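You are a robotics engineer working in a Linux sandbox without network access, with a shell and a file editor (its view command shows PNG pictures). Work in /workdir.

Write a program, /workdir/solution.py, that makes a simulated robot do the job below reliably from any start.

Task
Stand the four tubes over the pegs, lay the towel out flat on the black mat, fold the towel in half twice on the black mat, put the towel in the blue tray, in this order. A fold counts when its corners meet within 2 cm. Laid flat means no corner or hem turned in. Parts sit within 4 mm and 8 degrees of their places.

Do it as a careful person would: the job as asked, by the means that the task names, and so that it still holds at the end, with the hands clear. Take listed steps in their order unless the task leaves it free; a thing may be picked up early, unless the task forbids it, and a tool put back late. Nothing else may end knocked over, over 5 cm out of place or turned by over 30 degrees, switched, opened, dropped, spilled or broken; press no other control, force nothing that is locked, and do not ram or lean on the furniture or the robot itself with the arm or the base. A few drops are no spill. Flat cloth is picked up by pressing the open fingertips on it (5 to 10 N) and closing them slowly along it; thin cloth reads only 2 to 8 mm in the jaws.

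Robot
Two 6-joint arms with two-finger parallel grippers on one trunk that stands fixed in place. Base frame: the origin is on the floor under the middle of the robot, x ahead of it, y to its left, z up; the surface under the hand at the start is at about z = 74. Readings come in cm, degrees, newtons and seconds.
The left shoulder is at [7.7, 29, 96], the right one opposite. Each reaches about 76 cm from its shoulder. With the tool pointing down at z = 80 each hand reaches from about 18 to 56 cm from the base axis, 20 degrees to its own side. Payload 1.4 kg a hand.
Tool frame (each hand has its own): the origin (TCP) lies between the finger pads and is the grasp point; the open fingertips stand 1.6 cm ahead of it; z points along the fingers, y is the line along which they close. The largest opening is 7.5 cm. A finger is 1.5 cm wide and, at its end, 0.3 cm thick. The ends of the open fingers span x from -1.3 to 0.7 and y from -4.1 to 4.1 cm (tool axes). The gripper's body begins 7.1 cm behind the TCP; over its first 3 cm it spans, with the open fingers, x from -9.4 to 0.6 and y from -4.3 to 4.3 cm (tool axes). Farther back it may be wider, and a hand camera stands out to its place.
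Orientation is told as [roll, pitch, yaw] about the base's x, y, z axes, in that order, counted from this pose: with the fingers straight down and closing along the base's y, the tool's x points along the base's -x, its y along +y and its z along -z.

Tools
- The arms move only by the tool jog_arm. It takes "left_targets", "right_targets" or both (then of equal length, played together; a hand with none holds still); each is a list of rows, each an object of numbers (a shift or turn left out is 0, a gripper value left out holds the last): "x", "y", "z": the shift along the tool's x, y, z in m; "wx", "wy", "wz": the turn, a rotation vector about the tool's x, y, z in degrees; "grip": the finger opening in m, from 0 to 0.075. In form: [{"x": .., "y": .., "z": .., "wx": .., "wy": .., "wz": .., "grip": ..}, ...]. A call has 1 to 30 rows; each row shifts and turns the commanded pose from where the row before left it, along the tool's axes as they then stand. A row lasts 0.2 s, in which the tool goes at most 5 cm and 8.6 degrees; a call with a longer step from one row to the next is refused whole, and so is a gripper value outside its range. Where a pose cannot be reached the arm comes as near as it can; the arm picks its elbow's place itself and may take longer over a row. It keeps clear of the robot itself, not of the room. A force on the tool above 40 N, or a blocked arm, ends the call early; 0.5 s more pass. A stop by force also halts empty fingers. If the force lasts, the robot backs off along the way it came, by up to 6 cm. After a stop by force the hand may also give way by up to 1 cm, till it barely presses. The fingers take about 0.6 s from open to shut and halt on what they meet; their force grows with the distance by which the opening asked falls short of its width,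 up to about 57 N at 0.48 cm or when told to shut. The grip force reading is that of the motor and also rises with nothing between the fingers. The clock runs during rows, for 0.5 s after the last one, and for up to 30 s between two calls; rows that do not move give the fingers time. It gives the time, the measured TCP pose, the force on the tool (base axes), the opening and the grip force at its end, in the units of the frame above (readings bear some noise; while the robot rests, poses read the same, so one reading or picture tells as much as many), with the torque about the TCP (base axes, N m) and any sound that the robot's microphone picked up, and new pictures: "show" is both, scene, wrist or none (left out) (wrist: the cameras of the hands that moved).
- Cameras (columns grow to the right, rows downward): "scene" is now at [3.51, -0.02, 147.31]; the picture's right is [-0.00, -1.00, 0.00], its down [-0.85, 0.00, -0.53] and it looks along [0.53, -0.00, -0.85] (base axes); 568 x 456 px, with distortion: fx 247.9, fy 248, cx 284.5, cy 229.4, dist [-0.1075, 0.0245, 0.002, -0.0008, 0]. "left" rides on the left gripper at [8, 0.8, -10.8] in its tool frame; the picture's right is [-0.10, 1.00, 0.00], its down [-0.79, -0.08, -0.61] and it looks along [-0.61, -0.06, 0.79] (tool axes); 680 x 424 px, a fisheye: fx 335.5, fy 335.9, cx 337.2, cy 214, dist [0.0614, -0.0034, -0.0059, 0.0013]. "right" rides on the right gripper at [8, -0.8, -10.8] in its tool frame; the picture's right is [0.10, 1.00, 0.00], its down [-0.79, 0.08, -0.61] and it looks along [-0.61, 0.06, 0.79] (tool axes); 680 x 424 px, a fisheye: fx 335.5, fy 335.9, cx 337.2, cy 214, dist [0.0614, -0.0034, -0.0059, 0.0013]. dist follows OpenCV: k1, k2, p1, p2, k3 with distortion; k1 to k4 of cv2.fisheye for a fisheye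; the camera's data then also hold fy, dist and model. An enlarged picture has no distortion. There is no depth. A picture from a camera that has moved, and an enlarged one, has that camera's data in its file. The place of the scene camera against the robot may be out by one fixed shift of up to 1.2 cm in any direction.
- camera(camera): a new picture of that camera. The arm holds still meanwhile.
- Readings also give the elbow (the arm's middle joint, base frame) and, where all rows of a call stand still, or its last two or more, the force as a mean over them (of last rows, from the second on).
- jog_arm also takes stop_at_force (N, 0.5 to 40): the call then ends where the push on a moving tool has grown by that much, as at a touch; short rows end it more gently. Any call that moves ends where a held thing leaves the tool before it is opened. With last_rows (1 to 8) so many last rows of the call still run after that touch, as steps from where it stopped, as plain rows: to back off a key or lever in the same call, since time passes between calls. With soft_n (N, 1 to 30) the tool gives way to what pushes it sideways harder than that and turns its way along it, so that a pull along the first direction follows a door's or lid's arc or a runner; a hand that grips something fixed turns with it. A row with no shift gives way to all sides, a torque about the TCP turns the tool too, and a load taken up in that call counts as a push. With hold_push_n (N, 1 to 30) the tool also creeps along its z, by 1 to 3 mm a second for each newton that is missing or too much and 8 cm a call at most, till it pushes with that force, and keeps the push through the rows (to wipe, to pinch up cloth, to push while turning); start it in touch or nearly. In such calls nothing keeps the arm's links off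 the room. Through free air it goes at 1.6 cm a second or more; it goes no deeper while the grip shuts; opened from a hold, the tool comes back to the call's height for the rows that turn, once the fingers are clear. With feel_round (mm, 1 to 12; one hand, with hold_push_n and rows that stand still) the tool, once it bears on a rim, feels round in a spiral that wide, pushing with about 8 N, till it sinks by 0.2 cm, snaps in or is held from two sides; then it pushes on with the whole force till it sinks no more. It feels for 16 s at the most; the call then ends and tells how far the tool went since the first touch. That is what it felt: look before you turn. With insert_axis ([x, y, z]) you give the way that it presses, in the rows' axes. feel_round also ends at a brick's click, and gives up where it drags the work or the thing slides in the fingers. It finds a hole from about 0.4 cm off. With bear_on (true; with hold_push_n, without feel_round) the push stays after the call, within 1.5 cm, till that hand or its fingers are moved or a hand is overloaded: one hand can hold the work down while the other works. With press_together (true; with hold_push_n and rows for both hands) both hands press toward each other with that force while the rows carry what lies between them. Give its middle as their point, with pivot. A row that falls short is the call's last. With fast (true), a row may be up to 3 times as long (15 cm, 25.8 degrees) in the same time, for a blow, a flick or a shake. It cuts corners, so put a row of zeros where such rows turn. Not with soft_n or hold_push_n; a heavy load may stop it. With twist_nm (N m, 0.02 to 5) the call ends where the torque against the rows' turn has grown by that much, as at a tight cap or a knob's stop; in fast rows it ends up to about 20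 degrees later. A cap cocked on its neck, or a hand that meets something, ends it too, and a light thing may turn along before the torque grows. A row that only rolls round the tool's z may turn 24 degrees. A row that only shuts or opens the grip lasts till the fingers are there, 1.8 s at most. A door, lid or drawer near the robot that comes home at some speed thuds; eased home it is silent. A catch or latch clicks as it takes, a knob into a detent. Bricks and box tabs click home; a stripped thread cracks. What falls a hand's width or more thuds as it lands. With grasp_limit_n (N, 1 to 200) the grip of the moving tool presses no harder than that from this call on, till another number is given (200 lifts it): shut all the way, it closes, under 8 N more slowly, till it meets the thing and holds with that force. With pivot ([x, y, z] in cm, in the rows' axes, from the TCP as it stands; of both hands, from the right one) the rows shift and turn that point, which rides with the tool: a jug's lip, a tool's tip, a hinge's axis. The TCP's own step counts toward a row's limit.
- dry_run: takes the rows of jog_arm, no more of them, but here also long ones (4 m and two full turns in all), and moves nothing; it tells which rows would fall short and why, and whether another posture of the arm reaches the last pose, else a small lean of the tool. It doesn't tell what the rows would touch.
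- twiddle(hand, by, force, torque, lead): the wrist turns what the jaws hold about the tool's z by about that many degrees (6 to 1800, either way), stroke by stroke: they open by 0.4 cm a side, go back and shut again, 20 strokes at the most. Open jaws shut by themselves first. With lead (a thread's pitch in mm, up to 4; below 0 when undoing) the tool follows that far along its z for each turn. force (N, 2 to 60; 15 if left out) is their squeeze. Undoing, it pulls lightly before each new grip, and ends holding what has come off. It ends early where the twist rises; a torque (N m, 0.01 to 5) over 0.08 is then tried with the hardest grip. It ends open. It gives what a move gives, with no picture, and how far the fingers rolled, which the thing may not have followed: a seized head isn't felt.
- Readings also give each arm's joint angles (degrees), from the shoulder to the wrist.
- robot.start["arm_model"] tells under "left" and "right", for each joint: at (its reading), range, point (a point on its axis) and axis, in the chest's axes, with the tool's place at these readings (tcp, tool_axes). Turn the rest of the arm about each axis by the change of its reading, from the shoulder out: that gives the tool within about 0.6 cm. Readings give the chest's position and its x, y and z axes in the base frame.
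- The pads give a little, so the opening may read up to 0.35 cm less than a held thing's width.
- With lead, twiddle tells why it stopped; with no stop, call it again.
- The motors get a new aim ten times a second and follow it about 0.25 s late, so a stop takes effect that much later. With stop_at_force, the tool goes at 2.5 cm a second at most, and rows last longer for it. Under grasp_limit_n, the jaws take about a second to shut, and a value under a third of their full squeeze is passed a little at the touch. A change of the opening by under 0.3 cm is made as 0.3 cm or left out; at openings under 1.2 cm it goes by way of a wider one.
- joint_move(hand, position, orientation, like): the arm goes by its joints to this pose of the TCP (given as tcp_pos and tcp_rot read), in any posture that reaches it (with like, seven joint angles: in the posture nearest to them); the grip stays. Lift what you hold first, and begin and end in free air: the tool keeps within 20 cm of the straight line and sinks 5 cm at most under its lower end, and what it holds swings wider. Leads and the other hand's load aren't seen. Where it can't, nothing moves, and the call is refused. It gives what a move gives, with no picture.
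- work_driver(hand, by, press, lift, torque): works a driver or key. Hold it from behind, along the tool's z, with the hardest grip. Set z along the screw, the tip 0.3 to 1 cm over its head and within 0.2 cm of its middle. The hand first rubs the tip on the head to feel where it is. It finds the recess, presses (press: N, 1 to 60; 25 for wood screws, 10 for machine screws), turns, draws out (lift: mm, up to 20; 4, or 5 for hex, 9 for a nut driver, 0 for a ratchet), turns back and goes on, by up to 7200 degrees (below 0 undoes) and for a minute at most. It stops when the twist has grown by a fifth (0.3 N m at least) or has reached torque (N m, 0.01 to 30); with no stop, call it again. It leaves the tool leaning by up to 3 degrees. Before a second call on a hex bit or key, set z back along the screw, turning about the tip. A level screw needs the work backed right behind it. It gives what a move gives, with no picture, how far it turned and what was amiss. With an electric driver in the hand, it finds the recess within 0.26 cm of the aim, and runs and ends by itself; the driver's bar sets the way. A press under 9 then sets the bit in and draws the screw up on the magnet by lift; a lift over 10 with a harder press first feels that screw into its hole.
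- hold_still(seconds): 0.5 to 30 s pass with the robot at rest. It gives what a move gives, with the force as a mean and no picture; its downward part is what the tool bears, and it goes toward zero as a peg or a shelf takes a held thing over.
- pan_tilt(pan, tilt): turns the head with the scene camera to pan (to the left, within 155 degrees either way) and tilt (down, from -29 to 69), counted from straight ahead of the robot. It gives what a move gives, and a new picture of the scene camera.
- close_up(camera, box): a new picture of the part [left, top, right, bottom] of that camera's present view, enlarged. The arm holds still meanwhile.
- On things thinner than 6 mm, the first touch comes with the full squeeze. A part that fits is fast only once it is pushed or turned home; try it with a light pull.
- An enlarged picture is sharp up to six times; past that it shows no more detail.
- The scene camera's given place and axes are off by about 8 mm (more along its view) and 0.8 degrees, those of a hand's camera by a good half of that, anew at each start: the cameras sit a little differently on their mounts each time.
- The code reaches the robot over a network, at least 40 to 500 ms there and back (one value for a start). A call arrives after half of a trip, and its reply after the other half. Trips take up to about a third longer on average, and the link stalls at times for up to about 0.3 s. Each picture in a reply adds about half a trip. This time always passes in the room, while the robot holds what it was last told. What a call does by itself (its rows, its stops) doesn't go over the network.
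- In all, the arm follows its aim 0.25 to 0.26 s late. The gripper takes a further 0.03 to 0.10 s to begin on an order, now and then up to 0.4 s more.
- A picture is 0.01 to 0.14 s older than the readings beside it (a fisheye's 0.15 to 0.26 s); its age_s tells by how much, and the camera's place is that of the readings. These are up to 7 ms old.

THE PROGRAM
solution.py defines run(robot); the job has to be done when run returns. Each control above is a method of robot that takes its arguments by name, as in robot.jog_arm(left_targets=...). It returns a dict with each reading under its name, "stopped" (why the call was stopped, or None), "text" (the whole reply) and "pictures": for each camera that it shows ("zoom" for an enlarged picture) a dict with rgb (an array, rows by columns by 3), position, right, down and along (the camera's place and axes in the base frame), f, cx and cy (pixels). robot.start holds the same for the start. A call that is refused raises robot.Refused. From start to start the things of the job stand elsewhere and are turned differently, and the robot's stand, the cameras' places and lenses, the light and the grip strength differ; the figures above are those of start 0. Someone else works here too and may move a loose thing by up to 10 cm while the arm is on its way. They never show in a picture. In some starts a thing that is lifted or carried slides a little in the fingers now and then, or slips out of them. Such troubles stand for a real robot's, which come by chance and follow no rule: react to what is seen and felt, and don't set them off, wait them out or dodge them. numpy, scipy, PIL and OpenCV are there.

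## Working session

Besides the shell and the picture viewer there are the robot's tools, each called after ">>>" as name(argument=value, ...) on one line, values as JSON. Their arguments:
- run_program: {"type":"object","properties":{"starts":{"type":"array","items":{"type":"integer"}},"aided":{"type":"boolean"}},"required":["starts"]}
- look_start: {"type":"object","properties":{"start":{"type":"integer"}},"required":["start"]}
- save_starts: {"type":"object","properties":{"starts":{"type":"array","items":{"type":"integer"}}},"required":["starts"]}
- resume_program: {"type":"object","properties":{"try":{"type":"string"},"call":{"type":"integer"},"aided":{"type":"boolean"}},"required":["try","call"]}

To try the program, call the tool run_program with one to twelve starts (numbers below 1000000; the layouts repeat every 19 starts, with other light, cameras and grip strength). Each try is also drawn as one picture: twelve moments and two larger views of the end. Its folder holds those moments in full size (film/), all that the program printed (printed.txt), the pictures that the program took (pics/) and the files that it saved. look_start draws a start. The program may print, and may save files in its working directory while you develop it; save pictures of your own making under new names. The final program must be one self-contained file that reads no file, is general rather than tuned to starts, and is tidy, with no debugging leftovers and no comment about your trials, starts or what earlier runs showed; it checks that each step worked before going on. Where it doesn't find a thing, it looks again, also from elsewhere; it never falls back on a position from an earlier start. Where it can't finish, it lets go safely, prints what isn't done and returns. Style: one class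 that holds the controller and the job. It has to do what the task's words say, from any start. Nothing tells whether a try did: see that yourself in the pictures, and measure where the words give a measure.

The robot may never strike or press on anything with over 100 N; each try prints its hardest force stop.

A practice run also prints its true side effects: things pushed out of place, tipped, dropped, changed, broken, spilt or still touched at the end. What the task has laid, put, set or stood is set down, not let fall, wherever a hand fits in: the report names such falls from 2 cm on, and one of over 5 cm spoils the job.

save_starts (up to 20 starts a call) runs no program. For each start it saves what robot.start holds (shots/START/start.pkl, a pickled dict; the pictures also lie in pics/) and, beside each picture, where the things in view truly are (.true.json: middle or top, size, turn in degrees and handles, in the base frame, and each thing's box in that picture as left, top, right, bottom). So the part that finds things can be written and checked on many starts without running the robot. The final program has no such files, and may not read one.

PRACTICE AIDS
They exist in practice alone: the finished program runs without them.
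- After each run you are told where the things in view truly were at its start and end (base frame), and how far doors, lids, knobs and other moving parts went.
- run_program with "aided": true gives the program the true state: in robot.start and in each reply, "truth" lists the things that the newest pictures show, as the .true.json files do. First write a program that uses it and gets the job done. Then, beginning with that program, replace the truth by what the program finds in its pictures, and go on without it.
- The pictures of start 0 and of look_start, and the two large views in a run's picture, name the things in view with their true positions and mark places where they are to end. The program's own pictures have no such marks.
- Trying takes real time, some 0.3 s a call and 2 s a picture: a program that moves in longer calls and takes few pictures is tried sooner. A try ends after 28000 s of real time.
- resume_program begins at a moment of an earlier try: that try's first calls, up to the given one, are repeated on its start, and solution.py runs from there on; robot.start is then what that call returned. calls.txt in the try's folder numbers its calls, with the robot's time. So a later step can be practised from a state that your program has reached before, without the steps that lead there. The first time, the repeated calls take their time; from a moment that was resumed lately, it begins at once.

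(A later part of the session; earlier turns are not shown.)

View /workdir/pics/m.png

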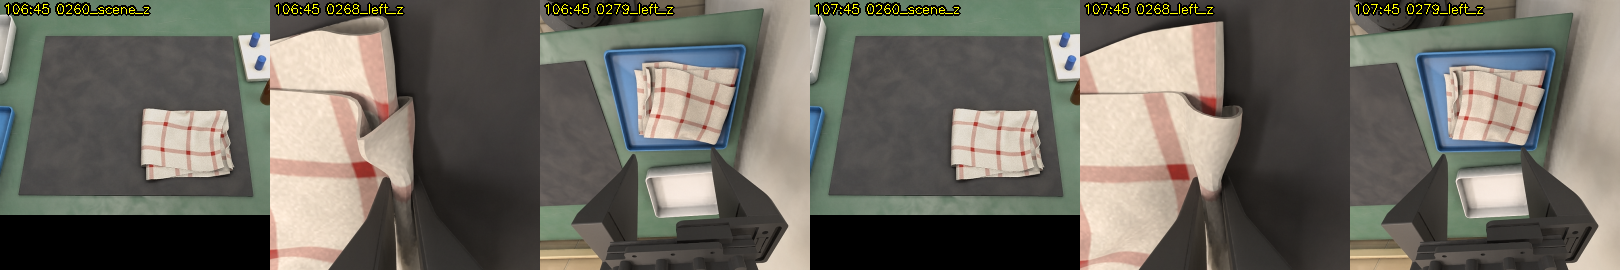

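```bash
cd /workdir && wc -l src/*.py dev/lib2.py dev/foldlib.py dev/mixin.py && cat src/a_head.py src/b_geom.py src/c_motion.py
```

```text
    98 src/a_head.py
   174 src/b_geom.py
   139 src/c_motion.py
   219 src/d_cam.py
   120 src/e_tubes_see.py
   161 src/f_tubes.py
   119 src/g_cloth_see.py
   291 src/h_cloth.py
   225 dev/lib2.py
   103 dev/foldlib.py
    86 dev/mixin.py
  1735 total
"""Stand four tubes over the pegs, spread the towel, fold it twice and put it in the tray.

Lengths are in cm and angles in degrees.  A pose is (position, 3 x 3 axes) of a hand's TCP.
"""
import contextlib
import itertools

import cv2
import numpy as np
from scipy import ndimage
from scipy.optimize import least_squares
from scipy.spatial.transform import Rotation

HANDS = ("left", "right")
OTHER = {"left": "right", "right": "left"}
SIDE = {"left": 1, "right": -1}
AHEAD, LEFT, UP = np.eye(3)
FINGERS_DOWN = np.diag([-1.0, 1.0, -1.0])

# The arm, with the joints in the order: yaw, shoulder, elbow, wrist pitch, wrist side, roll.
ARM_BASE = {"left": np.array([6.0, 30.0, 96.0]), "right": np.array([6.0, -30.0, 96.0])}
SHOULDER, UPPER_ARM, FOREARM, WRIST, HAND = 2.0, 26.4, (24.5, 6.0), 7.4, np.array([4.4, 0, 16.63])
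LINKS = (([0, 0, 0], 2, 1, 0), ([SHOULDER, 0, 0], 1, 1, 0), ([0, 0, UPPER_ARM], 1, 1, 90),  # offset, axis, sign, zero
         ([FOREARM[0], 0, FOREARM[1]], 1, 1, 90), ([0, 0, -WRIST], 0, 1, 0), ([0, 0, 0], 2, -1, 0))
JOINT_LOW = np.array([-140.0, -75.0, 29.0, -88.0, -88.0, -118.0])  # a straighter elbow wobbles
JOINT_HIGH = np.array([140.0, 118.0, 175.0, 88.0, 88.0, 118.0])
FRICTION = np.array([0.35, 1.3, 0.9, 0.75, 0.9, 0.8])  # how far a moving joint trails its aim
SAG = np.array([0.0, 0.2, 0.0, 0.1, 0.0, 0.0])
LAG = np.array([0.0, 0.0, 0.0, 0.7, 0.5, 0.5])  # in rows: the wrist follows later than the arm
STIFFNESS = np.array([80.0, 80.0, 80.0, 10.0, 10.0, 10.0])  # N m / rad
ROW_NAMES, ROW_LIMITS = ("x", "y", "z", "wx", "wy", "wz"), np.array([0.0495, 8.5])
FINGERTIP = np.array([0.0, 0.0, 1.6])
# The robot's shape: balls that hold hand, forearm and upper arm, points on the hand's body and
# camera (both in the tool's axes), and the rounded front edge (x, z, radius) of its plate.
HAND_BALLS = np.array([[0, 0, 0], [-4.4, 0, -9], [8, 0, -10.8], [-4.4, 0, -17]])
BALL_SIZES = np.r_[3.5, 7.7, 3.5, 6.5, [6.0] * 3, 8.0, [3.0] * 7]
HAND_SKIN = np.array([*itertools.product((-9.4, -6, -2.7, 0.6), (-4.3, -1.4, 1.4, 4.3), (-7.1,)),
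                      *itertools.product((-9.4, 0.6), (-4.3, -1.4, 1.4, 4.3), (-10, -13)),
                      *itertools.product((6, 10), (-2.5, 0, 2.5), (-12.6, -9))])
FINGER_SKIN = np.array([[x, side * (3 - z / 4), z] for side in (1, -1) for z in (1.6, -0.5, -2.5, -4.5, -6.5)
                        for x in (0.5, min(z, 0) - 1)])
PLATE_EDGE = (14.1, 82.3, 3.5)
PLATE_TOP = np.array([[15, 15, 86], [15, -15, 86], [7, -15, 86], [7, 15, 86]])
ROOM = 2.0  # what is wanted round the arm
# What the hand hides of its own camera's picture, and how unsure the calibrated figures are.
OWN_HAND = np.array([[60, 424], [85, 310], [165, 200], [235, 148], [280, 148], [275, 315],
                     [395, 315], [395, 148], [450, 148], [520, 200], [600, 310], [620, 424]])
ARM_DOUBT = np.r_[2, 2, 2, 3, 3, 3, 0.5, 0.5, 1.2, 1.2, 1.2, 0.3, 0.3, 0.3, 0.3, 0.3, 0.5, 0.4, 0.4, 0.4]
SCENE_DOUBT = np.r_[1.0, 1.0, 1.2, 0.8, 0.8, 0.8]
# Postures over the mat for calibrating: ahead, outward, height; heading inward, lean, tip inward.
CALIBRATION = ((-19, 18, 20, -20, 10, 30), (-7, 12, 11, -20, -30, 10), (-5, 1, 11, -30, -20, 10),
               (-8, 6, 11, -50, 20, 30), (6, 7, 11, 0, 20, 0), (-16, -2, 20, 30, 10, 0),
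               (3, 17, 14, 110, 20, -10), (-17, 16, 14, 70, -20, -10))

TABLE_Z, MAT_Z = 74.0, 74.3
BASE_Z = 75.45  # of the drainer
TUBE = np.array([[0, 1.33], [6.25, 1.33], [6.5, 1.13]])  # rings: height, radius
PEG = np.array([[0, 0.85], [3.2, 0.85], [3.6, 0.45]])
PEG_SPACING = 6.0
PEG_BIAS = 0.2  # how much farther off than the held tube a peg seems to the hand's camera
CELL = 0.1  # of plan views
GREY = 60.0  # pictures are balanced so that dark grey has this value
TOWEL = (33.5, 25.5)  # length and width
HEM = (1.1, 3.6)  # how far the outermost red stripes may be from the towel's edges
FLING = 14.0  # cm a row: so fast that the cloth's free edge trails behind
PASSES = 14  # how often the towel may be laid anew
# The arch of a fold: the part of the way, the height as a share of the way, the part of the last tilt.
FOLD = ((0.1, 0.15, -0.3), (0.3, 0.34, 0), (0.5, 0.41, 0.35), (0.75, 0.28, 0.85), (0.95, 0.13, 1), (1, 0, 1))


class Unfinished(Exception):
    """A step could not be done."""


class Blocked(Unfinished):
    """A hand met something, or lost what it held."""


class Job:
    """The controller and the job."""

    def __init__(self, robot):
        self.robot = robot
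        self.now = dict(robot.start)
        self.arm_error = {hand: np.zeros(len(ARM_DOUBT)) for hand in HANDS}
        self.scene_error = np.zeros(6)
        self.gains = {}
        self.sightings = []
        self.mat = None  # x, y, yaw, half depth, half width
        self.wall = np.inf  # its y
        self.obstacles = []  # upright cylinders: x, y, radius, top
        self.sent, self.goal, self.lead = {}, {}, {}
        self.tube = None  # foot and axis, in the tool's axes, of the tube that is held
        self.tabs = {}  # how the cloth lies in each hand that holds it
        self.dice = np.random.default_rng(0)  # so that a step is not tried twice in the very same way
        turns = np.stack(self.every(*[np.arange(-96, 97, 12)] * 3), -1)
        self.nudges = Rotation.from_rotvec(turns[self.length(turns) < 100], degrees=True).as_matrix()

    # ------------------------------------------------------------------ geometry

    @staticmethod
    def turn(vector):
        """Rotation matrix of a rotation vector."""
        return cv2.Rodrigues(np.radians(np.asarray(vector, float)))[0]

    @staticmethod
    def turn_between(a, b):
        """Rotation vector, in the axes a, that leads from the axes a to the axes b."""
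        return Rotation.from_matrix(np.swapaxes(a, -1, -2) @ b).as_rotvec(degrees=True)

    @staticmethod
    def angle_between(a, b):
        return np.degrees(np.arccos(np.clip(((a * b).sum((-2, -1)) - 1) / 2, -1, 1)))

    @staticmethod
    def about(axis, angle):
        """Rotation matrices for angles about the x, y or z axis (0, 1 or 2)."""
        c, s = np.cos(np.radians(angle)), np.sin(np.radians(angle))
        i, j = (axis + 1) % 3, (axis + 2) % 3
        m = np.zeros(np.shape(angle) + (3, 3))
        m[..., axis, axis], m[..., i, i], m[..., j, j], m[..., j, i], m[..., i, j] = 1, c, c, s, -s
        return m

    @staticmethod
    def length(v):
        return np.linalg.norm(v, axis=-1)

    def unit(self, v):
        return np.asarray(v, float) / (self.length(v)[..., None] + 1e-12)

    @staticmethod
    def heading(v):
        return np.degrees(np.arctan2(v[..., 1], v[..., 0]))

    def level(self, heading):
        """Level unit vector with this heading."""
        return self.about(2, heading)[..., 0]

    @staticmethod
    def every(*ranges):
        """All combinations of the values, as one flat array for each range."""
        return [values.ravel() for values in np.meshgrid(*ranges, indexing="ij")]

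    def axes(self, heading=0.0, lean=0.0, side=0.0):
        """Tool axes: the fingers lean from straight down toward the heading, then to its left."""
        return self.about(2, heading) @ self.about(1, np.negative(lean)) @ self.about(0, side) @ FINGERS_DOWN

    def chain(self, hand, q):
        """Nominal pose at the joint angles q, and each joint's point and axis."""
        p, frame, points, spins = ARM_BASE[hand] + 0 * q[..., :3], np.eye(3), [], []
        for joint, (offset, axis, sign, zero) in enumerate(LINKS):
            p = p + frame @ offset
            frame = frame @ self.about(axis, sign * (q[..., joint] - zero))
            points.append(p)
            spins.append(sign * frame[..., axis])
        frame = frame @ FINGERS_DOWN
        return (p + frame @ HAND, frame), np.stack(points, -2), np.stack(spins, -2)

    def solve(self, hand, pose):
        """Nominal joint angles for a pose; out of reach the elbow comes out under its limit."""
        p, frame = pose
        wrist = p - frame @ HAND - ARM_BASE[hand]
        yaw = self.heading(wrist)
        frame = self.about(2, -yaw) @ frame
        side, pitch = np.arcsin(np.clip(frame[..., 1, 2], -1, 1)), np.arctan2(frame[..., 0, 2], -frame[..., 2, 2])
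        roll = np.arctan2(frame[..., 1, 0], frame[..., 1, 1])
        r = self.length(wrist[..., :2]) - SHOULDER - WRIST * np.sin(pitch)
        h = wrist[..., 2] + WRIST * np.cos(pitch)
        fore = np.hypot(*FOREARM)
        c = (r * r + h * h - UPPER_ARM ** 2 - fore ** 2) / (2 * UPPER_ARM * fore)
        crook = np.arctan2(FOREARM[1], FOREARM[0])
        straightest = np.cos(np.radians(JOINT_LOW[2]) - crook)
        bend = np.arccos(np.clip(c, -1, straightest))
        shoulder = np.arctan2(r, h) - np.arctan2(fore * np.sin(bend), UPPER_ARM + fore * np.cos(bend))
        shoulder, elbow, pitch, side, roll = np.degrees([shoulder, bend + crook, pitch, side, roll])
        beyond = 40 * np.maximum(c - straightest, 0)
        return np.stack([yaw, shoulder, elbow - beyond, 180 - pitch - shoulder - elbow, side, roll], -1)

    @staticmethod
    def joint_errors(q, error):
        """True less read joint angles: fixed offsets, and the bending under the arm's weight."""
        upper, fore = np.sin(np.radians(q[..., 1:2])), np.sin(np.radians(q[..., 1:2] + q[..., 2:3] - 14))
        return error[:6] + error[6] * (upper + fore) * np.eye(6)[1] + error[7] * fore * np.eye(6)[2]

    def true_pose(self, hand, q, error=None):
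        """Where the hand really is when its joints read q."""
        error = self.arm_error[hand] if error is None else error
        p, frame = self.chain(hand, q + self.joint_errors(q, error))[0]
        tilt = self.turn(error[11:14])
        return ARM_BASE[hand] + error[8:11] + (p - ARM_BASE[hand]) @ tilt.T, tilt @ frame

    def joints_for(self, hand, pose):
        """The joint readings at which the hand really has this pose."""
        error = self.arm_error[hand]
        tilt = self.turn(error[11:14])
        q = self.solve(hand, (ARM_BASE[hand] + (pose[0] - ARM_BASE[hand] - error[8:11]) @ tilt, tilt.T @ pose[1]))
        return q - self.joint_errors(q, error)

    def joints(self, hand):
        q = np.delete(np.array(self.now[hand + "_joint angles"], float), 2) - [0, 0, 0, 0, 90, 0]
        return q * ([-1, 1, 1, 1, 1, -1] if hand == "left" else [1, 1, 1, 1, -1, 1])

    def pose(self, hand):
        return self.true_pose(hand, self.joints(hand))

    def aim(self, hand):
        """The pose that the hand was last sent to."""
        return self.true_pose(hand, self.goal[hand])

    @staticmethod
    def at_tip(tip, frame):
        """The pose that puts the fingertips at a point."""
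        return np.asarray(tip, float) - frame @ FINGERTIP, frame

    def tip(self, hand):
        p, frame = self.pose(hand)
        return p + frame @ FINGERTIP

    def bearing(self, hand, point):
        return self.heading(point - ARM_BASE[hand])

    # ------------------------------------------------------------- room to move

    @staticmethod
    def carried(pose, points):
        """Where points that are given in the tool's axes lie at a pose."""
        return pose[0][..., None, :] + points @ np.swapaxes(pose[1], -1, -2)

    def balls(self, hand, q):
        """The middles of the balls (BALL_SIZES) that hold the hand, the forearm and the upper arm."""
        pose, points, _ = self.chain(hand, q)
        shoulder, elbow, wrist = np.moveaxis(points[..., 1:4, :], -2, 0)
        return np.concatenate([self.carried(pose, HAND_BALLS), np.linspace(wrist, elbow, 4, axis=-2),
                               np.linspace(elbow, shoulder, 7, axis=-2)], -2)

    def gap(self, balls, others, sizes=BALL_SIZES, other_sizes=BALL_SIZES):
        between = self.length(balls[..., :, None, :] - others[..., None, :, :])
        return (between - sizes[:, None] - other_sizes).min((-2, -1))

    def room(self, hand, pose, other=None):
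        """How far, in cm, the arm at poses stays from its limits, the robot, the wall and what is on the table.

        other is the pose of the other hand, where that one matters.
        """
        q = self.joints_for(hand, pose)
        balls, skin = self.balls(hand, q), self.carried(pose, HAND_SKIN)
        plate = np.hypot(np.maximum(balls[..., :4, 0] - PLATE_EDGE[0], 0), balls[..., :4, 2] - PLATE_EDGE[1])
        rooms = [np.minimum(q - JOINT_LOW, JOINT_HIGH - q).min(-1) / 3,
                 (plate - PLATE_EDGE[2] - BALL_SIZES[:4]).min(-1),
                 self.gap(balls[..., :4, :], balls[..., 8:, :], BALL_SIZES[:4], BALL_SIZES[8:]),
                 (self.wall - balls[..., 1] - BALL_SIZES).min(-1),
                 skin[..., 2].min(-1) - TABLE_Z]
        skin = np.concatenate([skin, self.carried(pose, FINGER_SKIN)], -2)
        for x, y, radius, top in self.obstacles:
            apart = np.maximum(self.length(skin[..., :2] - [x, y]) - radius, skin[..., 2] - top).min(-1)
            rooms.append(np.where(self.length(pose[0][..., :2] - [x, y]) < 1.5, np.inf, apart))  # between the fingers
        if other is not None:
            rooms.append(self.gap(balls, self.balls(OTHER[hand], self.joints_for(OTHER[hand], other))))
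        return np.min(rooms, axis=0)

    def best(self, hand, tips, frames, cost, other=None):
        """The number of the cheapest of the axes with room at all its fingertip points, and that room."""
        room = np.min([self.room(hand, self.at_tip(tip, frames), other) for tip in tips], axis=0)
        number = np.argmin(cost + 40 * np.maximum(ROOM - room, 0))
        return number, room[number]

    def easy(self, hand, tip, frame, before, other=None):
        """The fingertips at a point, with axes that have room and are near to the given ones and to those before."""
        frames = frame @ self.nudges
        cost = self.angle_between(frame, frames) + 0.5 * self.angle_between(before, frames)
        return self.at_tip(tip, frames[self.best(hand, [tip], frames, cost, other)[0]])

    # -------------------------------------------------------------------- motion

    def call(self, tool, **arguments):
        reply = getattr(self.robot, tool)(**arguments)
        self.now.update(reply)
        return reply

    def swing(self, hand, q):
        """Go to joint angles by the robot's own joint move, which also tells what it aims at; True if it got there."""
        p, frame = self.chain(hand, q)[0]
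        angles = Rotation.from_matrix(frame @ FINGERS_DOWN).as_euler("xyz", degrees=True)
        try:
            there = not self.call("joint_move", hand=hand, position=p.tolist(), orientation=angles.tolist())["stopped"]
        except self.robot.Refused:
            there = False
        self.sent[hand] = q if there else self.joints(hand)
        return there

    def take_over(self, hand, q):
        """Start afresh from joint angles."""
        self.swing(hand, q)
        self.goal[hand], self.lead[hand] = self.sent[hand], np.zeros(6)

    def send(self, aims, grips=None, fast=False):
        """Play joint aims (hand: list) and openings (hand: one number, or one for each of the first aims)."""
        path, firsts = [dict(self.sent)], []
        for aim in zip(*aims.values()):
            for parts in itertools.count(1):
                steps = {hand: np.linspace(path[-1][hand], q, parts + 1) for hand, q in zip(aims, aim)}
                if all(np.all(self.length(self.rows(hand, steps[hand]).reshape(-1, 2, 3)) < ROW_LIMITS * (3 if fast else 1))
                       for hand in aims):
                    break
            firsts.append(len(path) - 1)
            path += [{hand: steps[hand][i + 1] for hand in aims} for i in range(parts)]
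        rows = {hand: [dict(zip(ROW_NAMES, row)) for row in self.rows(hand, np.array([q[hand] for q in path])).tolist()]
                for hand in aims}
        for hand, openings in (grips or {}).items():
            for first, opening in zip(firsts, np.atleast_1d(openings)):
                rows[hand][first]["grip"] = float(opening) / 100
        for first in range(0, len(path) - 1, 30):
            reply = self.call("jog_arm", fast=fast, **{hand + "_targets": rows[hand][first:first + 30] for hand in aims})
            self.sent.update(path[:first + 31][-1])
            short = [hand for hand in aims if hand + " hand out of reach" in reply["text"]]
            if reply["stopped"] or not all(self.swing(hand, self.sent[hand]) for hand in short):
                for hand in aims:
                    self.take_over(hand, self.joints(hand))
                raise Blocked(reply["stopped"] or "a pose was out of reach")

    def rows(self, hand, path):
        """The rows of jog_arm that lead along a path of joint angles."""
        p, frames = self.chain(hand, path)[0]
        shifts = np.einsum("nij,ni->nj", frames[:-1], np.diff(p, axis=0)) / 100
        return np.c_[shifts, self.turn_between(frames[:-1], frames[1:])]

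    def follow(self, paths, grips=None, fast=False, press=0.0):
        """Follow paths of joint angles, each joint's aim leading it by its friction and its lag.

        press is the force (N) with which the fingertips are to bear down meanwhile.
        """
        aims = {hand: [] for hand in paths}
        for hand, path in paths.items():
            for q in np.clip([*path, path[-1]], JOINT_LOW + 1, JOINT_HIGH - 1):
                change, self.goal[hand] = q - self.goal[hand], q
                self.lead[hand] = np.clip(self.lead[hand] + 6 * change, -FRICTION, FRICTION)
                (p, frame), points, spins = self.chain(hand, q)
                torque = np.cross(spins, p + frame @ FINGERTIP - points) @ UP * -press / 100
                ahead = self.lead[hand] + np.clip(LAG * change, -6, 6) + np.degrees(torque / STIFFNESS)
                aims[hand].append(np.clip(q + ahead - SAG, JOINT_LOW, JOINT_HIGH))
        self.send(aims, grips, fast)

    def line(self, a, b, count):
        turn = self.turn_between(a[1], b[1])
        return [(a[0] + (b[0] - a[0]) * s, a[1] @ self.turn(turn * s))
                for s in np.arange(1, count + 1) / count]

    def glide(self, ways, step=3.5, grips=None):
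        """Move hands together in straight lines through their lists of poses."""
        at = {hand: self.aim(hand) for hand in ways}
        paths = {hand: [] for hand in ways}
        for poses in zip(*ways.values()):
            to = dict(zip(ways, poses))
            count = 1 + int(max(max(self.length(to[hand][0] - at[hand][0]) / step,
                                    self.angle_between(at[hand][1], to[hand][1]) / max(7.5, 1.7 * step)) for hand in ways))
            for hand in ways:
                paths[hand] += [self.joints_for(hand, pose) for pose in self.line(at[hand], to[hand], count)]
            at = to
        self.follow(paths, grips, fast=step > 5)

    def move(self, hand, *poses, step=3.5, grip=None):
        self.glide({hand: poses}, step, None if grip is None else {hand: grip})

    def sweep(self, poses, grip=None):
        """Move hands (hand: pose) through free air, evenly in their joints, in an arch if need be."""
        ends = {hand: np.array([self.goal[hand], self.joints_for(hand, pose)]) for hand, pose in poses.items()}
        count = max(int(np.ptp(ends[hand], axis=0).max() / 15) + 2 for hand in ends)
        arch = np.sin(np.linspace(0, np.pi, count + 1))[:, None] * UP
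        paths = {}
        for hand in ends:
            p, frame = self.true_pose(hand, np.linspace(*ends[hand], count + 1))
            p[:, 2] = np.maximum(p[:, 2], np.linspace(p[0, 2], p[-1, 2], count + 1))
            ways = (p + np.arange(0, 13, 3)[:, None, None] * arch, frame)
            room = np.minimum(self.room(hand, (ways[0], np.broadcast_to(frame, (5, *frame.shape)))), ROOM)
            paths[hand] = self.joints_for(hand, (ways[0][np.argmax(room.sum(1).round(1))], frame))[1:]
        self.follow(paths, None if grip is None else dict.fromkeys(paths, grip))

    def settle(self, *hands, within=0.2, tries=4):
        """Nudge the joints that friction has left short, till the hands are where they were sent."""
        for _ in range(tries):
            aims = {}
            for hand in hands:
                (p, frame), (goal, goal_frame) = self.pose(hand), self.aim(hand)
                if max(np.linalg.norm(p - goal), np.linalg.norm(self.turn_between(frame, goal_frame)) / 6) < within:
                    continue
                short, lead = self.goal[hand] - self.joints(hand), self.lead[hand]
                pushing = short * lead > 0
                nudged = np.where(pushing, np.sign(short) * np.maximum(np.abs(lead + short), 0.8 * FRICTION),
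                                  0.8 * FRICTION * np.sign(short))
                self.lead[hand] = np.clip(np.where(np.abs(short) > within / 2, nudged, lead),
                                          -2.5 * FRICTION, 2.5 * FRICTION)
                aims[hand] = [np.clip(self.goal[hand] + self.lead[hand] - SAG, JOINT_LOW, JOINT_HIGH)]
            if not aims:
                return
            self.send(aims)

    def grip(self, openings):
        """Open or shut fingers (hand: opening) while the hands stand."""
        self.send({hand: [self.sent[hand]] for hand in openings}, openings)

    def squeeze(self, hands, force):
        """Limit how hard, and so how fast, the fingers shut."""
        for hand in hands:
            self.call("jog_arm", grasp_limit_n=force, **{hand + "_targets": [{"x": 0}]})

    def parked(self, hand):
        return ARM_BASE[hand] + [13.5, -1 if hand == "left" else -5, 0], self.axes(-15 if hand == "left" else -5)

    def park(self, *hands):
        self.sweep({hand: self.parked(hand) for hand in hands})
```

```bash
cd /workdir && cat src/d_cam.py src/g_cloth_see.py
```

```text
    # ------------------------------------------------------------------- cameras

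    def look(self, camera, box=None):
        """A new picture, whole or of a box, with the camera's calibrated place."""
        if box is None:
            picture = self.call("camera", camera=camera)["pictures"][camera]
        else:
            picture = self.call("close_up", camera=camera, box=[int(v) for v in box])["pictures"]["zoom"]
        told = (np.array(picture["position"]), np.column_stack([picture[k] for k in ("right", "down", "along")]))
        view = dict(picture, camera=camera, told=told, joints=None if camera == "scene" else self.joints(camera))
        view["place"] = self.camera_place(view, self.scene_error if camera == "scene" else self.arm_error[camera])
        if camera not in self.gains:
            self.gains[camera] = GREY / self.own_grey(view)
        gains = self.gains[camera]
        view["rgb"] = np.minimum(picture["rgb"] * gains, 255 * gains.min()).astype(np.float32)  # glare stays white
        return view

    def own_grey(self, view):
        """The colour that dark grey has in a whole picture: the robot's plate, or for a hand's camera the mat."""
        a, b, _, d = PLATE_TOP if view["camera"] == "scene" else self.mat_corners()
        u, v = self.every(*[np.linspace(0.15, 0.85, 30)] * 2)
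        pixels = self.project(view, a + np.outer(u, b - a) + np.outer(v, d - a)).astype(int)
        columns, rows = pixels[((pixels >= 0) & (pixels < view["rgb"].shape[1::-1])).all(1)].T
        colours = cv2.blur(view["rgb"].astype(np.float32), (5, 5))[rows, columns] + 1
        return np.median(colours / colours[:, 1:2], axis=0) * np.median(colours[:, 1])

    def camera_place(self, view, error):
        p, frame = view["told"]
        if view["camera"] != "scene":
            read, read_frame = self.chain(view["camera"], view["joints"])[0]
            true, true_frame = self.true_pose(view["camera"], view["joints"], error)
            shift = true_frame @ read_frame.T
            p, frame = true + shift @ (p - read), shift @ frame
        return p + frame @ error[-6:-3], frame @ self.turn(error[-3:])

    @staticmethod
    def project(view, points):
        """Pixels of points."""
        local = (np.asarray(points, float) - view["place"][0]) @ view["place"][1]
        x, y, z = np.moveaxis(local, -1, 0)
        k, model = view.get("dist"), view.get("model")
        if model == "fisheye":
            r = np.hypot(x, y) + 1e-9
            angle = np.arctan2(r, z)
            scale = angle * np.polyval([*k[::-1], 1], angle ** 2) / r
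            x, y = x * scale, y * scale
        else:
            x, y = x / np.maximum(z, 1e-3), y / np.maximum(z, 1e-3)
        if model == "radial":
            r2 = x * x + y * y
            scale = np.polyval([k[4], k[1], k[0], 1], r2)
            x, y = (x * scale + 2 * k[2] * x * y + k[3] * (r2 + 2 * x * x),
                    y * scale + k[2] * (r2 + 2 * y * y) + 2 * k[3] * x * y)
        return np.stack([view["cx"] + view["f"] * x, view["cy"] + view.get("fy", view["f"]) * y], -1)

    def rays(self, view, pixels):
        """Directions of pixels, in the camera's own axes."""
        flat = np.asarray(pixels, float).reshape(-1, 1, 2)
        matrix = np.array([[view["f"], 0, view["cx"]], [0, view.get("fy", view["f"]), view["cy"]], [0, 0, 1.0]])
        undo = cv2.fisheye.undistortPoints if view.get("model") == "fisheye" else cv2.undistortPoints
        xy = undo(flat, matrix, np.array(view.get("dist", np.zeros(5)), float)).reshape(np.shape(pixels))
        return self.unit(np.concatenate([xy, np.ones_like(xy[..., :1])], -1))

    def at_height(self, view, pixels, z):
        """The points at the height z that pixels show."""
        p, frame = view["place"]
        d = self.rays(view, pixels) @ frame.T
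        return p + d * ((z - p[2]) / np.minimum(d[..., 2], -1e-3))[..., None]

    def close_look(self, view, points):
        """An enlarged picture, from the camera of a whole view, that takes in the points."""
        height, width = view["rgb"].shape[:2]
        pixels = self.project(view, points)
        middle = (pixels.min(0) + pixels.max(0)) / 2
        half = np.maximum(np.ptp(pixels, axis=0) / 2, 30)
        low, high = np.maximum(middle - half, 0), np.minimum(middle + half, [width, height])
        return self.look(view["camera"], [*low, *high])

    @staticmethod
    def tints(rgb, blur=1.0):
        """Brightness, and the log ratios of green to red and of green to blue."""
        r, g, b = np.moveaxis(cv2.GaussianBlur(np.maximum(rgb, 0), (0, 0), blur) + 4, -1, 0)
        return g, np.log(g / r), np.log(g / b)

    def table_and_grey(self, rgb):
        light, over_red, over_blue = self.tints(rgb)
        green = over_red + over_blue
        table = (green > 0.24) & (over_red > 0.1) & (over_blue > 0.02)
        grey = (np.abs(green) < 0.16) & (np.abs(over_red - over_blue) < 0.3) & (light < 2.1 * GREY)
        return ndimage.binary_opening(table), ndimage.binary_opening(grey)

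    def table_top(self, view):
        """Where a picture shows the table's green, and all that lies within its outline."""
        table = self.largest(self.table_and_grey(view["rgb"])[0])
        within = np.zeros(table.shape, np.uint8)
        if table.any():
            cv2.fillConvexPoly(within, cv2.convexHull(np.argwhere(table)[:, ::-1].copy()), 1)
        return table, within > 0

    # --------------------------------------------------------------- calibration

    def mat_corners(self, mat=None, grow=0.0):
        x, y, yaw, depth, width = self.mat if mat is None else mat
        signs = np.array([[1, -1, 0], [1, 1, 0], [-1, 1, 0], [-1, -1, 0]])
        return [x, y, MAT_Z] + (signs * [depth + grow, width + grow, 0]) @ self.turn([0, 0, yaw]).T

    def find_mat(self, view):
        """The mat is the largest dark patch that the table's green surrounds."""
        dark = self.table_and_grey(view["rgb"])[1] & self.table_top(view)[1]
        patch = self.largest(ndimage.binary_opening(dark, iterations=4))
        if patch.sum() < 2000:
            return None
        points = self.at_height(view, np.argwhere(patch)[:, ::-1], MAT_Z)[:, :2].astype(np.float32)
        (x, y), size, yaw = cv2.minAreaRect(points)
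        quarters = int(round(yaw / 90))
        return np.array([x, y, yaw - 90 * quarters, *np.roll(size, quarters) / 2])

    @staticmethod
    def largest(mask):
        labels, count = ndimage.label(mask)
        return labels == 1 + np.argmax(np.bincount(labels.ravel())[1:]) if count else mask

    def mat_edges(self, view):
        """Rays to the mat's edges in a picture, as a list of (edge's number, rays)."""
        table, grey = self.table_and_grey(view["rgb"])
        green = self.tints(view["rgb"])[0]
        slope = np.stack([cv2.Sobel(green, cv2.CV_32F, 1, 0), cv2.Sobel(green, cv2.CV_32F, 0, 1)], -1) / 8
        steep = np.linalg.norm(slope, axis=-1)
        usable = np.pad(np.ones(np.subtract(steep.shape, 14), np.uint8), 7)
        if view.get("model") == "fisheye":
            cv2.fillPoly(usable, [OWN_HAND], 0)
        rows, columns = np.nonzero(usable & (steep > 2))
        across = np.round(5 * self.unit(slope[rows, columns])).astype(int)
        between = table[rows + across[:, 1], columns + across[:, 0]] & grey[rows - across[:, 1], columns - across[:, 0]]
        rows, columns = rows[between], columns[between]
        if len(rows) < 50:
            return []
        pixels, out, here = np.c_[columns, rows], self.unit(slope[rows, columns]), steep[rows, columns]
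        before, after = (ndimage.map_coordinates(steep, (pixels + s * out).T[::-1], order=1) for s in (-1, 1))
        crest = (here > before) & (here >= after)
        pixels = (pixels + out * (0.5 * (before - after) / (before - 2 * here + after - 1e-6))[:, None])[crest]
        rays, outer = self.rays(view, pixels), self.rays(view, pixels + out[crest])
        corners = (self.mat_corners() - view["place"][0]) @ view["place"][1]
        inward = self.unit(np.cross(np.roll(corners, -1, 0), corners))
        within = (rays @ inward.T > -0.17).all(1)
        found, dice = [], np.random.default_rng(0)
        for edge, normal in enumerate(inward):
            mine = rays[within & (np.abs(rays @ normal) < 0.17) & (self.unit(outer - rays) @ normal < -0.85)]
            if len(mine) < 40:
                continue
            planes = self.unit(np.cross(*mine[dice.integers(len(mine), size=(2, 150))]))
            hits = (np.abs(planes @ mine.T) * view["f"] < 0.7) & (np.abs(planes @ normal) > 0.98)[:, None]
            mine = mine[hits[hits.sum(1).argmax()]]
            if len(mine) >= 40:
                _, along, plane = np.linalg.svd(mine, full_matrices=False)[2]
                ends = mine[np.argsort(mine @ along)[[len(mine) // 8, -len(mine) // 8]]]
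                found.append((edge, ends - np.outer(ends @ plane, plane)))
        return found

    def sight_mat(self, view):
        edges = self.mat_edges(view)
        self.sightings.append(({k: view[k] for k in ("camera", "told", "joints")}, edges))
        return len(edges)

    def adjust(self):
        """Fit the mat and the errors of arms and cameras to all sightings of the mat's edges."""
        size = len(ARM_DOUBT)
        doubt = np.r_[ARM_DOUBT, ARM_DOUBT, SCENE_DOUBT]

        def split(x):
            return {"left": x[:size], "right": x[size:2 * size], "scene": x[2 * size:-5]}, x[-5:]

        def misses(x):
            errors, mat = split(x)
            corners, out = self.mat_corners(mat), []
            for view, edges in self.sightings:
                p, frame = self.camera_place(view, errors[view["camera"]])
                sides = np.roll(corners, -1, 0) - corners
                facing = np.cross(sides, p - corners)[:, 2:] < 0  # there the mat's foot is seen
                normals = self.unit(np.cross(corners - facing * UP * (MAT_Z - TABLE_Z) - p, sides)) @ frame
                noise = 0.0005 if view["camera"] == "scene" else 0.004
                out += [rays @ normals[edge] / noise for edge, rays in edges]
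            out = np.concatenate(out)
            return np.r_[out / (1 + (out / 3) ** 2) ** 0.25, x[:-5] / doubt, (mat - self.mat) / 5]

        start = np.r_[self.arm_error["left"], self.arm_error["right"], self.scene_error, self.mat]
        errors, self.mat = split(least_squares(misses, start, method="lm", ftol=1e-4).x)
        self.scene_error = errors.pop("scene")
        self.arm_error = errors

    def calibrate(self):
        """Show the mat to every camera from several postures and fit the robot's errors to it."""
        for hand in HANDS:
            self.take_over(hand, self.joints_for(hand, self.parked(hand)))
        for pan in (0, 10, -10):
            self.call("pan_tilt", pan=pan, tilt=58)
            self.call("hold_still", seconds=0.5)
            self.overview = self.look("scene")
            self.mat = self.find_mat(self.overview)
            if self.mat is not None:
                break
        else:
            raise Unfinished("the mat was not found")
        self.sight_mat(self.close_look(self.overview, self.mat_corners(grow=3)))
        for hand, side in zip(HANDS, (1, -1)):
            for dx, dy, z, heading, lean, tip in CALIBRATION:
                p = np.array([max(self.mat[0] + dx, 24), self.mat[1] + side * dy, TABLE_Z + z])
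                pose = p, self.axes(-side * heading, lean, -side * tip)
                if self.room(hand, pose) > 0.7:
                    with contextlib.suppress(Blocked):
                        self.sweep({hand: pose}, grip=7.5)
                        self.call("hold_still", seconds=0.5)
                        self.sight_mat(self.look(hand))
            self.park(hand)
        self.adjust()
        self.overview["place"] = self.camera_place(self.overview, self.scene_error)
        green = np.argwhere(self.table_top(self.overview)[0])[:, ::-1]
        self.wall = np.percentile(self.at_height(self.overview, green, TABLE_Z)[:, 1], 99.8)

    # ------------------------------------------------------------ seeing the towel

    def plan_view(self, view, middle, half, z=MAT_Z):
        """A picture laid onto the level z as seen from above: rows along x, columns along y."""
        x, y = (middle[i] + np.arange(-half[i], half[i], CELL) for i in (0, 1))
        grid = np.stack([*np.meshgrid(x, y, indexing="ij"), np.full((len(x), len(y)), z)], -1)
        rgb = cv2.remap(view["rgb"], self.project(view, grid).astype(np.float32), None, cv2.INTER_CUBIC)
        return rgb, grid

    def cloth(self, rgb, dark):
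        """Where a picture in which the mat is that dark shows the towel's white or red, and how red it is."""
        light, over_red, over_blue = self.tints(rgb, 0.8)
        pale = (light > 1.8 * dark) & (over_red + over_blue < 0.22) & (over_blue > -0.2) & (over_red < 0.12)
        red = (over_red < -0.15) & (over_blue < 0.25) & (light * np.exp(-over_red) > 1.4 * dark)
        cloth = ndimage.binary_fill_holes(ndimage.binary_closing(ndimage.binary_opening(pale | red), iterations=2))
        white = np.percentile(-over_red[cloth], 30) if cloth.any() else 0
        return cloth, np.where(cloth, -over_red - white, 0)

    @staticmethod
    def sample(plan, image, points):
        """The values that an image of a plan view has at points."""
        cells = (np.asarray(points)[..., :2] - plan["grid"][0, 0, :2]) / CELL
        return ndimage.map_coordinates(image, np.moveaxis(cells, -1, 0), order=1, output=float)

    def towel_plan(self, view, middle, half, z):
        """The towel, lying at about the height z, as seen from above."""
        rgb, grid = self.plan_view(view, middle, half, z)
        cloth, red = self.cloth(rgb, np.percentile(rgb[50:-50, 50:-50, 1], 20) + 4)
        for x, y, *_ in self.obstacles:
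            cloth &= self.length(grid[..., :2] - [x, y]) > 5.5
        cloth = self.largest(cloth)
        inside = CELL * (ndimage.distance_transform_edt(cloth) - ndimage.distance_transform_edt(~cloth))
        return dict(rgb=rgb, grid=grid, cloth=cloth, red=red * cloth, inside=inside, area=cloth.sum() * CELL ** 2)

    def crossings(self, plan):
        """The crossings of the red stripes: each one's point and the headings of its two stripes."""
        red = ndimage.gaussian_filter(plan["red"], 0.15 / CELL)
        peaks = (red == ndimage.maximum_filter(red, round(1.5 / CELL))) & (red > 0.45)
        headings = np.arange(0, 180, 3)
        arms = np.r_[-1.5:-0.6:0.2, 0.7:1.6:0.2][:, None, None] * self.level(headings)
        square = np.abs(np.abs(headings[:, None] - headings) - 90)
        found = []
        for point in plan["grid"][peaks]:
            stripe = np.minimum(self.sample(plan, plan["red"], point + arms), 0.3).mean(0)
            pair = np.argmax(np.where(square < 35, stripe[:, None] + stripe - 2e-5 * square ** 2, -1))
            found.append((point, headings[list(divmod(pair, len(headings)))]))
        return found

    def corners(self, plan):
        """The towel's corners that lie open on the mat, told from the ends of folds by their stripes.

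        Each has its tip, the directions of its two edges, a doubt, and how much of the tip is missing.
        """
        steps = np.arange(0, 5, 0.05)
        found = []
        for point, headings in self.crossings(plan):
            for signs in itertools.product((1, -1), repeat=2):
                edges = self.level(headings) * np.array(signs)[:, None]
                outside = self.sample(plan, plan["inside"], point - steps[:, None, None] * edges) < 0
                hems = np.where(outside.any(0), steps[outside.argmax(0)], 9)
                tip = point - hems @ edges
                rim = self.sample(plan, plan["inside"], tip + np.arange(1, 6)[:, None, None] * edges)
                missing = -self.sample(plan, plan["inside"], [tip])[0]
                doubt = (3 * np.abs(hems - np.clip(hems, *HEM)).sum() + 2 * max(3.6 - hems.sum(), 0)
                         + 2 * abs(edges[0] @ edges[1]) + 3 * np.minimum(np.abs(rim), 1).mean() + max(missing, 0))
                if doubt < 3:
                    found.append(dict(tip=tip, edges=edges[np.argsort(hems)], doubt=doubt, missing=missing, hems=np.sort(hems)))
        found.sort(key=lambda corner: corner["doubt"])
        return [corner for i, corner in enumerate(found)
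                if all(self.length(corner["tip"] - better["tip"]) > 2 for better in found[:i])]

    def farthest(self, plan, direction):
        """The towel's farthest point in a direction, told like a corner."""
        points = plan["grid"][plan["cloth"]]
        tip = points[np.argmax(points @ direction)]
        inward = self.heading(points[self.length(points - tip) < 3.5].mean(0) - tip)
        return dict(tip=tip, edges=self.level(inward + np.array([45, -45])), doubt=4, missing=0)

    def tips(self, plan):
        """The open corners, and the other points that stick out."""
        found = list(plan["corners"])
        for direction in self.level(np.arange(0, 360, 45)):
            tip = self.farthest(plan, direction)
            if all(self.length(tip["tip"] - known["tip"]) > 4 for known in found):
                found.append(tip)
        return found

    def see_towel(self, z=MAT_Z + 0.3):
        """A new look at the mat and the table beyond it: their plan view, with the towel's open corners."""
        middle, half = self.mat[:2] + [3, 0], self.mat[3:] + [6, 2.5]
        view = self.close_look(self.overview, [*middle, z] + np.stack(self.every((-1, 1), (-1, 1), [0]), -1) * [*half, 0])
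        plan = self.towel_plan(view, middle, half, z)
        return dict(plan, corners=self.corners(plan))

    def flat(self, plan, leeway):
        """The corners (near left and right, far left and right) if the towel lies flat and square on the mat."""
        whole = [corner["tip"] for corner in plan["corners"] if corner["missing"] < 0.8 + 0.6 * leeway]
        if len(whole) != 4 or plan["area"] < (1.004 - 0.015 * leeway) * TOWEL[0] * TOWEL[1]:
            return None
        near, far = np.split(np.array(sorted(whole, key=lambda tip: tip[0])), 2)
        corners = np.r_[near[np.argsort(-near[:, 1])], far[np.argsort(-far[:, 1])]] * [1, 1, 0] + MAT_Z * UP
        on_mat = np.all(np.abs((corners[:, :2] - self.mat[:2]) @ self.about(2, self.mat[2])[:2, :2]) < self.mat[3:] - 0.3)
        handy = corners[0, 1] - corners[1, 1] > 0.95 * TOWEL[0] and near[:, 0].min() > 26.5
        return corners if on_mat and handy else None

    def find_heap(self):
        """The middle of the heaped towel, known by its red stripes."""
        middle, half = np.array([50, self.mat[1] + 4, TABLE_Z + 2.5]), np.array([32, 45, 0])
        for shift in (0, 12, -12):
            view = self.close_look(self.overview, middle + np.stack(self.every((-1, 1), (-1, 1), [0]), -1) * half)
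            rgb, grid = self.plan_view(view, middle, half, middle[2])
            stripes = ndimage.binary_opening(self.cloth(rgb, GREY)[1] > 0.2) & (grid[..., 1] < self.wall)
            patch = self.largest(ndimage.distance_transform_edt(~stripes) < 2.5 / CELL) & stripes
            if patch.sum() * CELL ** 2 > 5:
                return np.percentile(grid[patch], (2, 98), axis=0).mean(0)
            self.sweep({hand: (self.parked(hand)[0] + [6, shift - 12, 0], self.parked(hand)[1]) for hand in HANDS})
            self.call("hold_still", seconds=0.5)
        raise Unfinished("the towel was not found")
```

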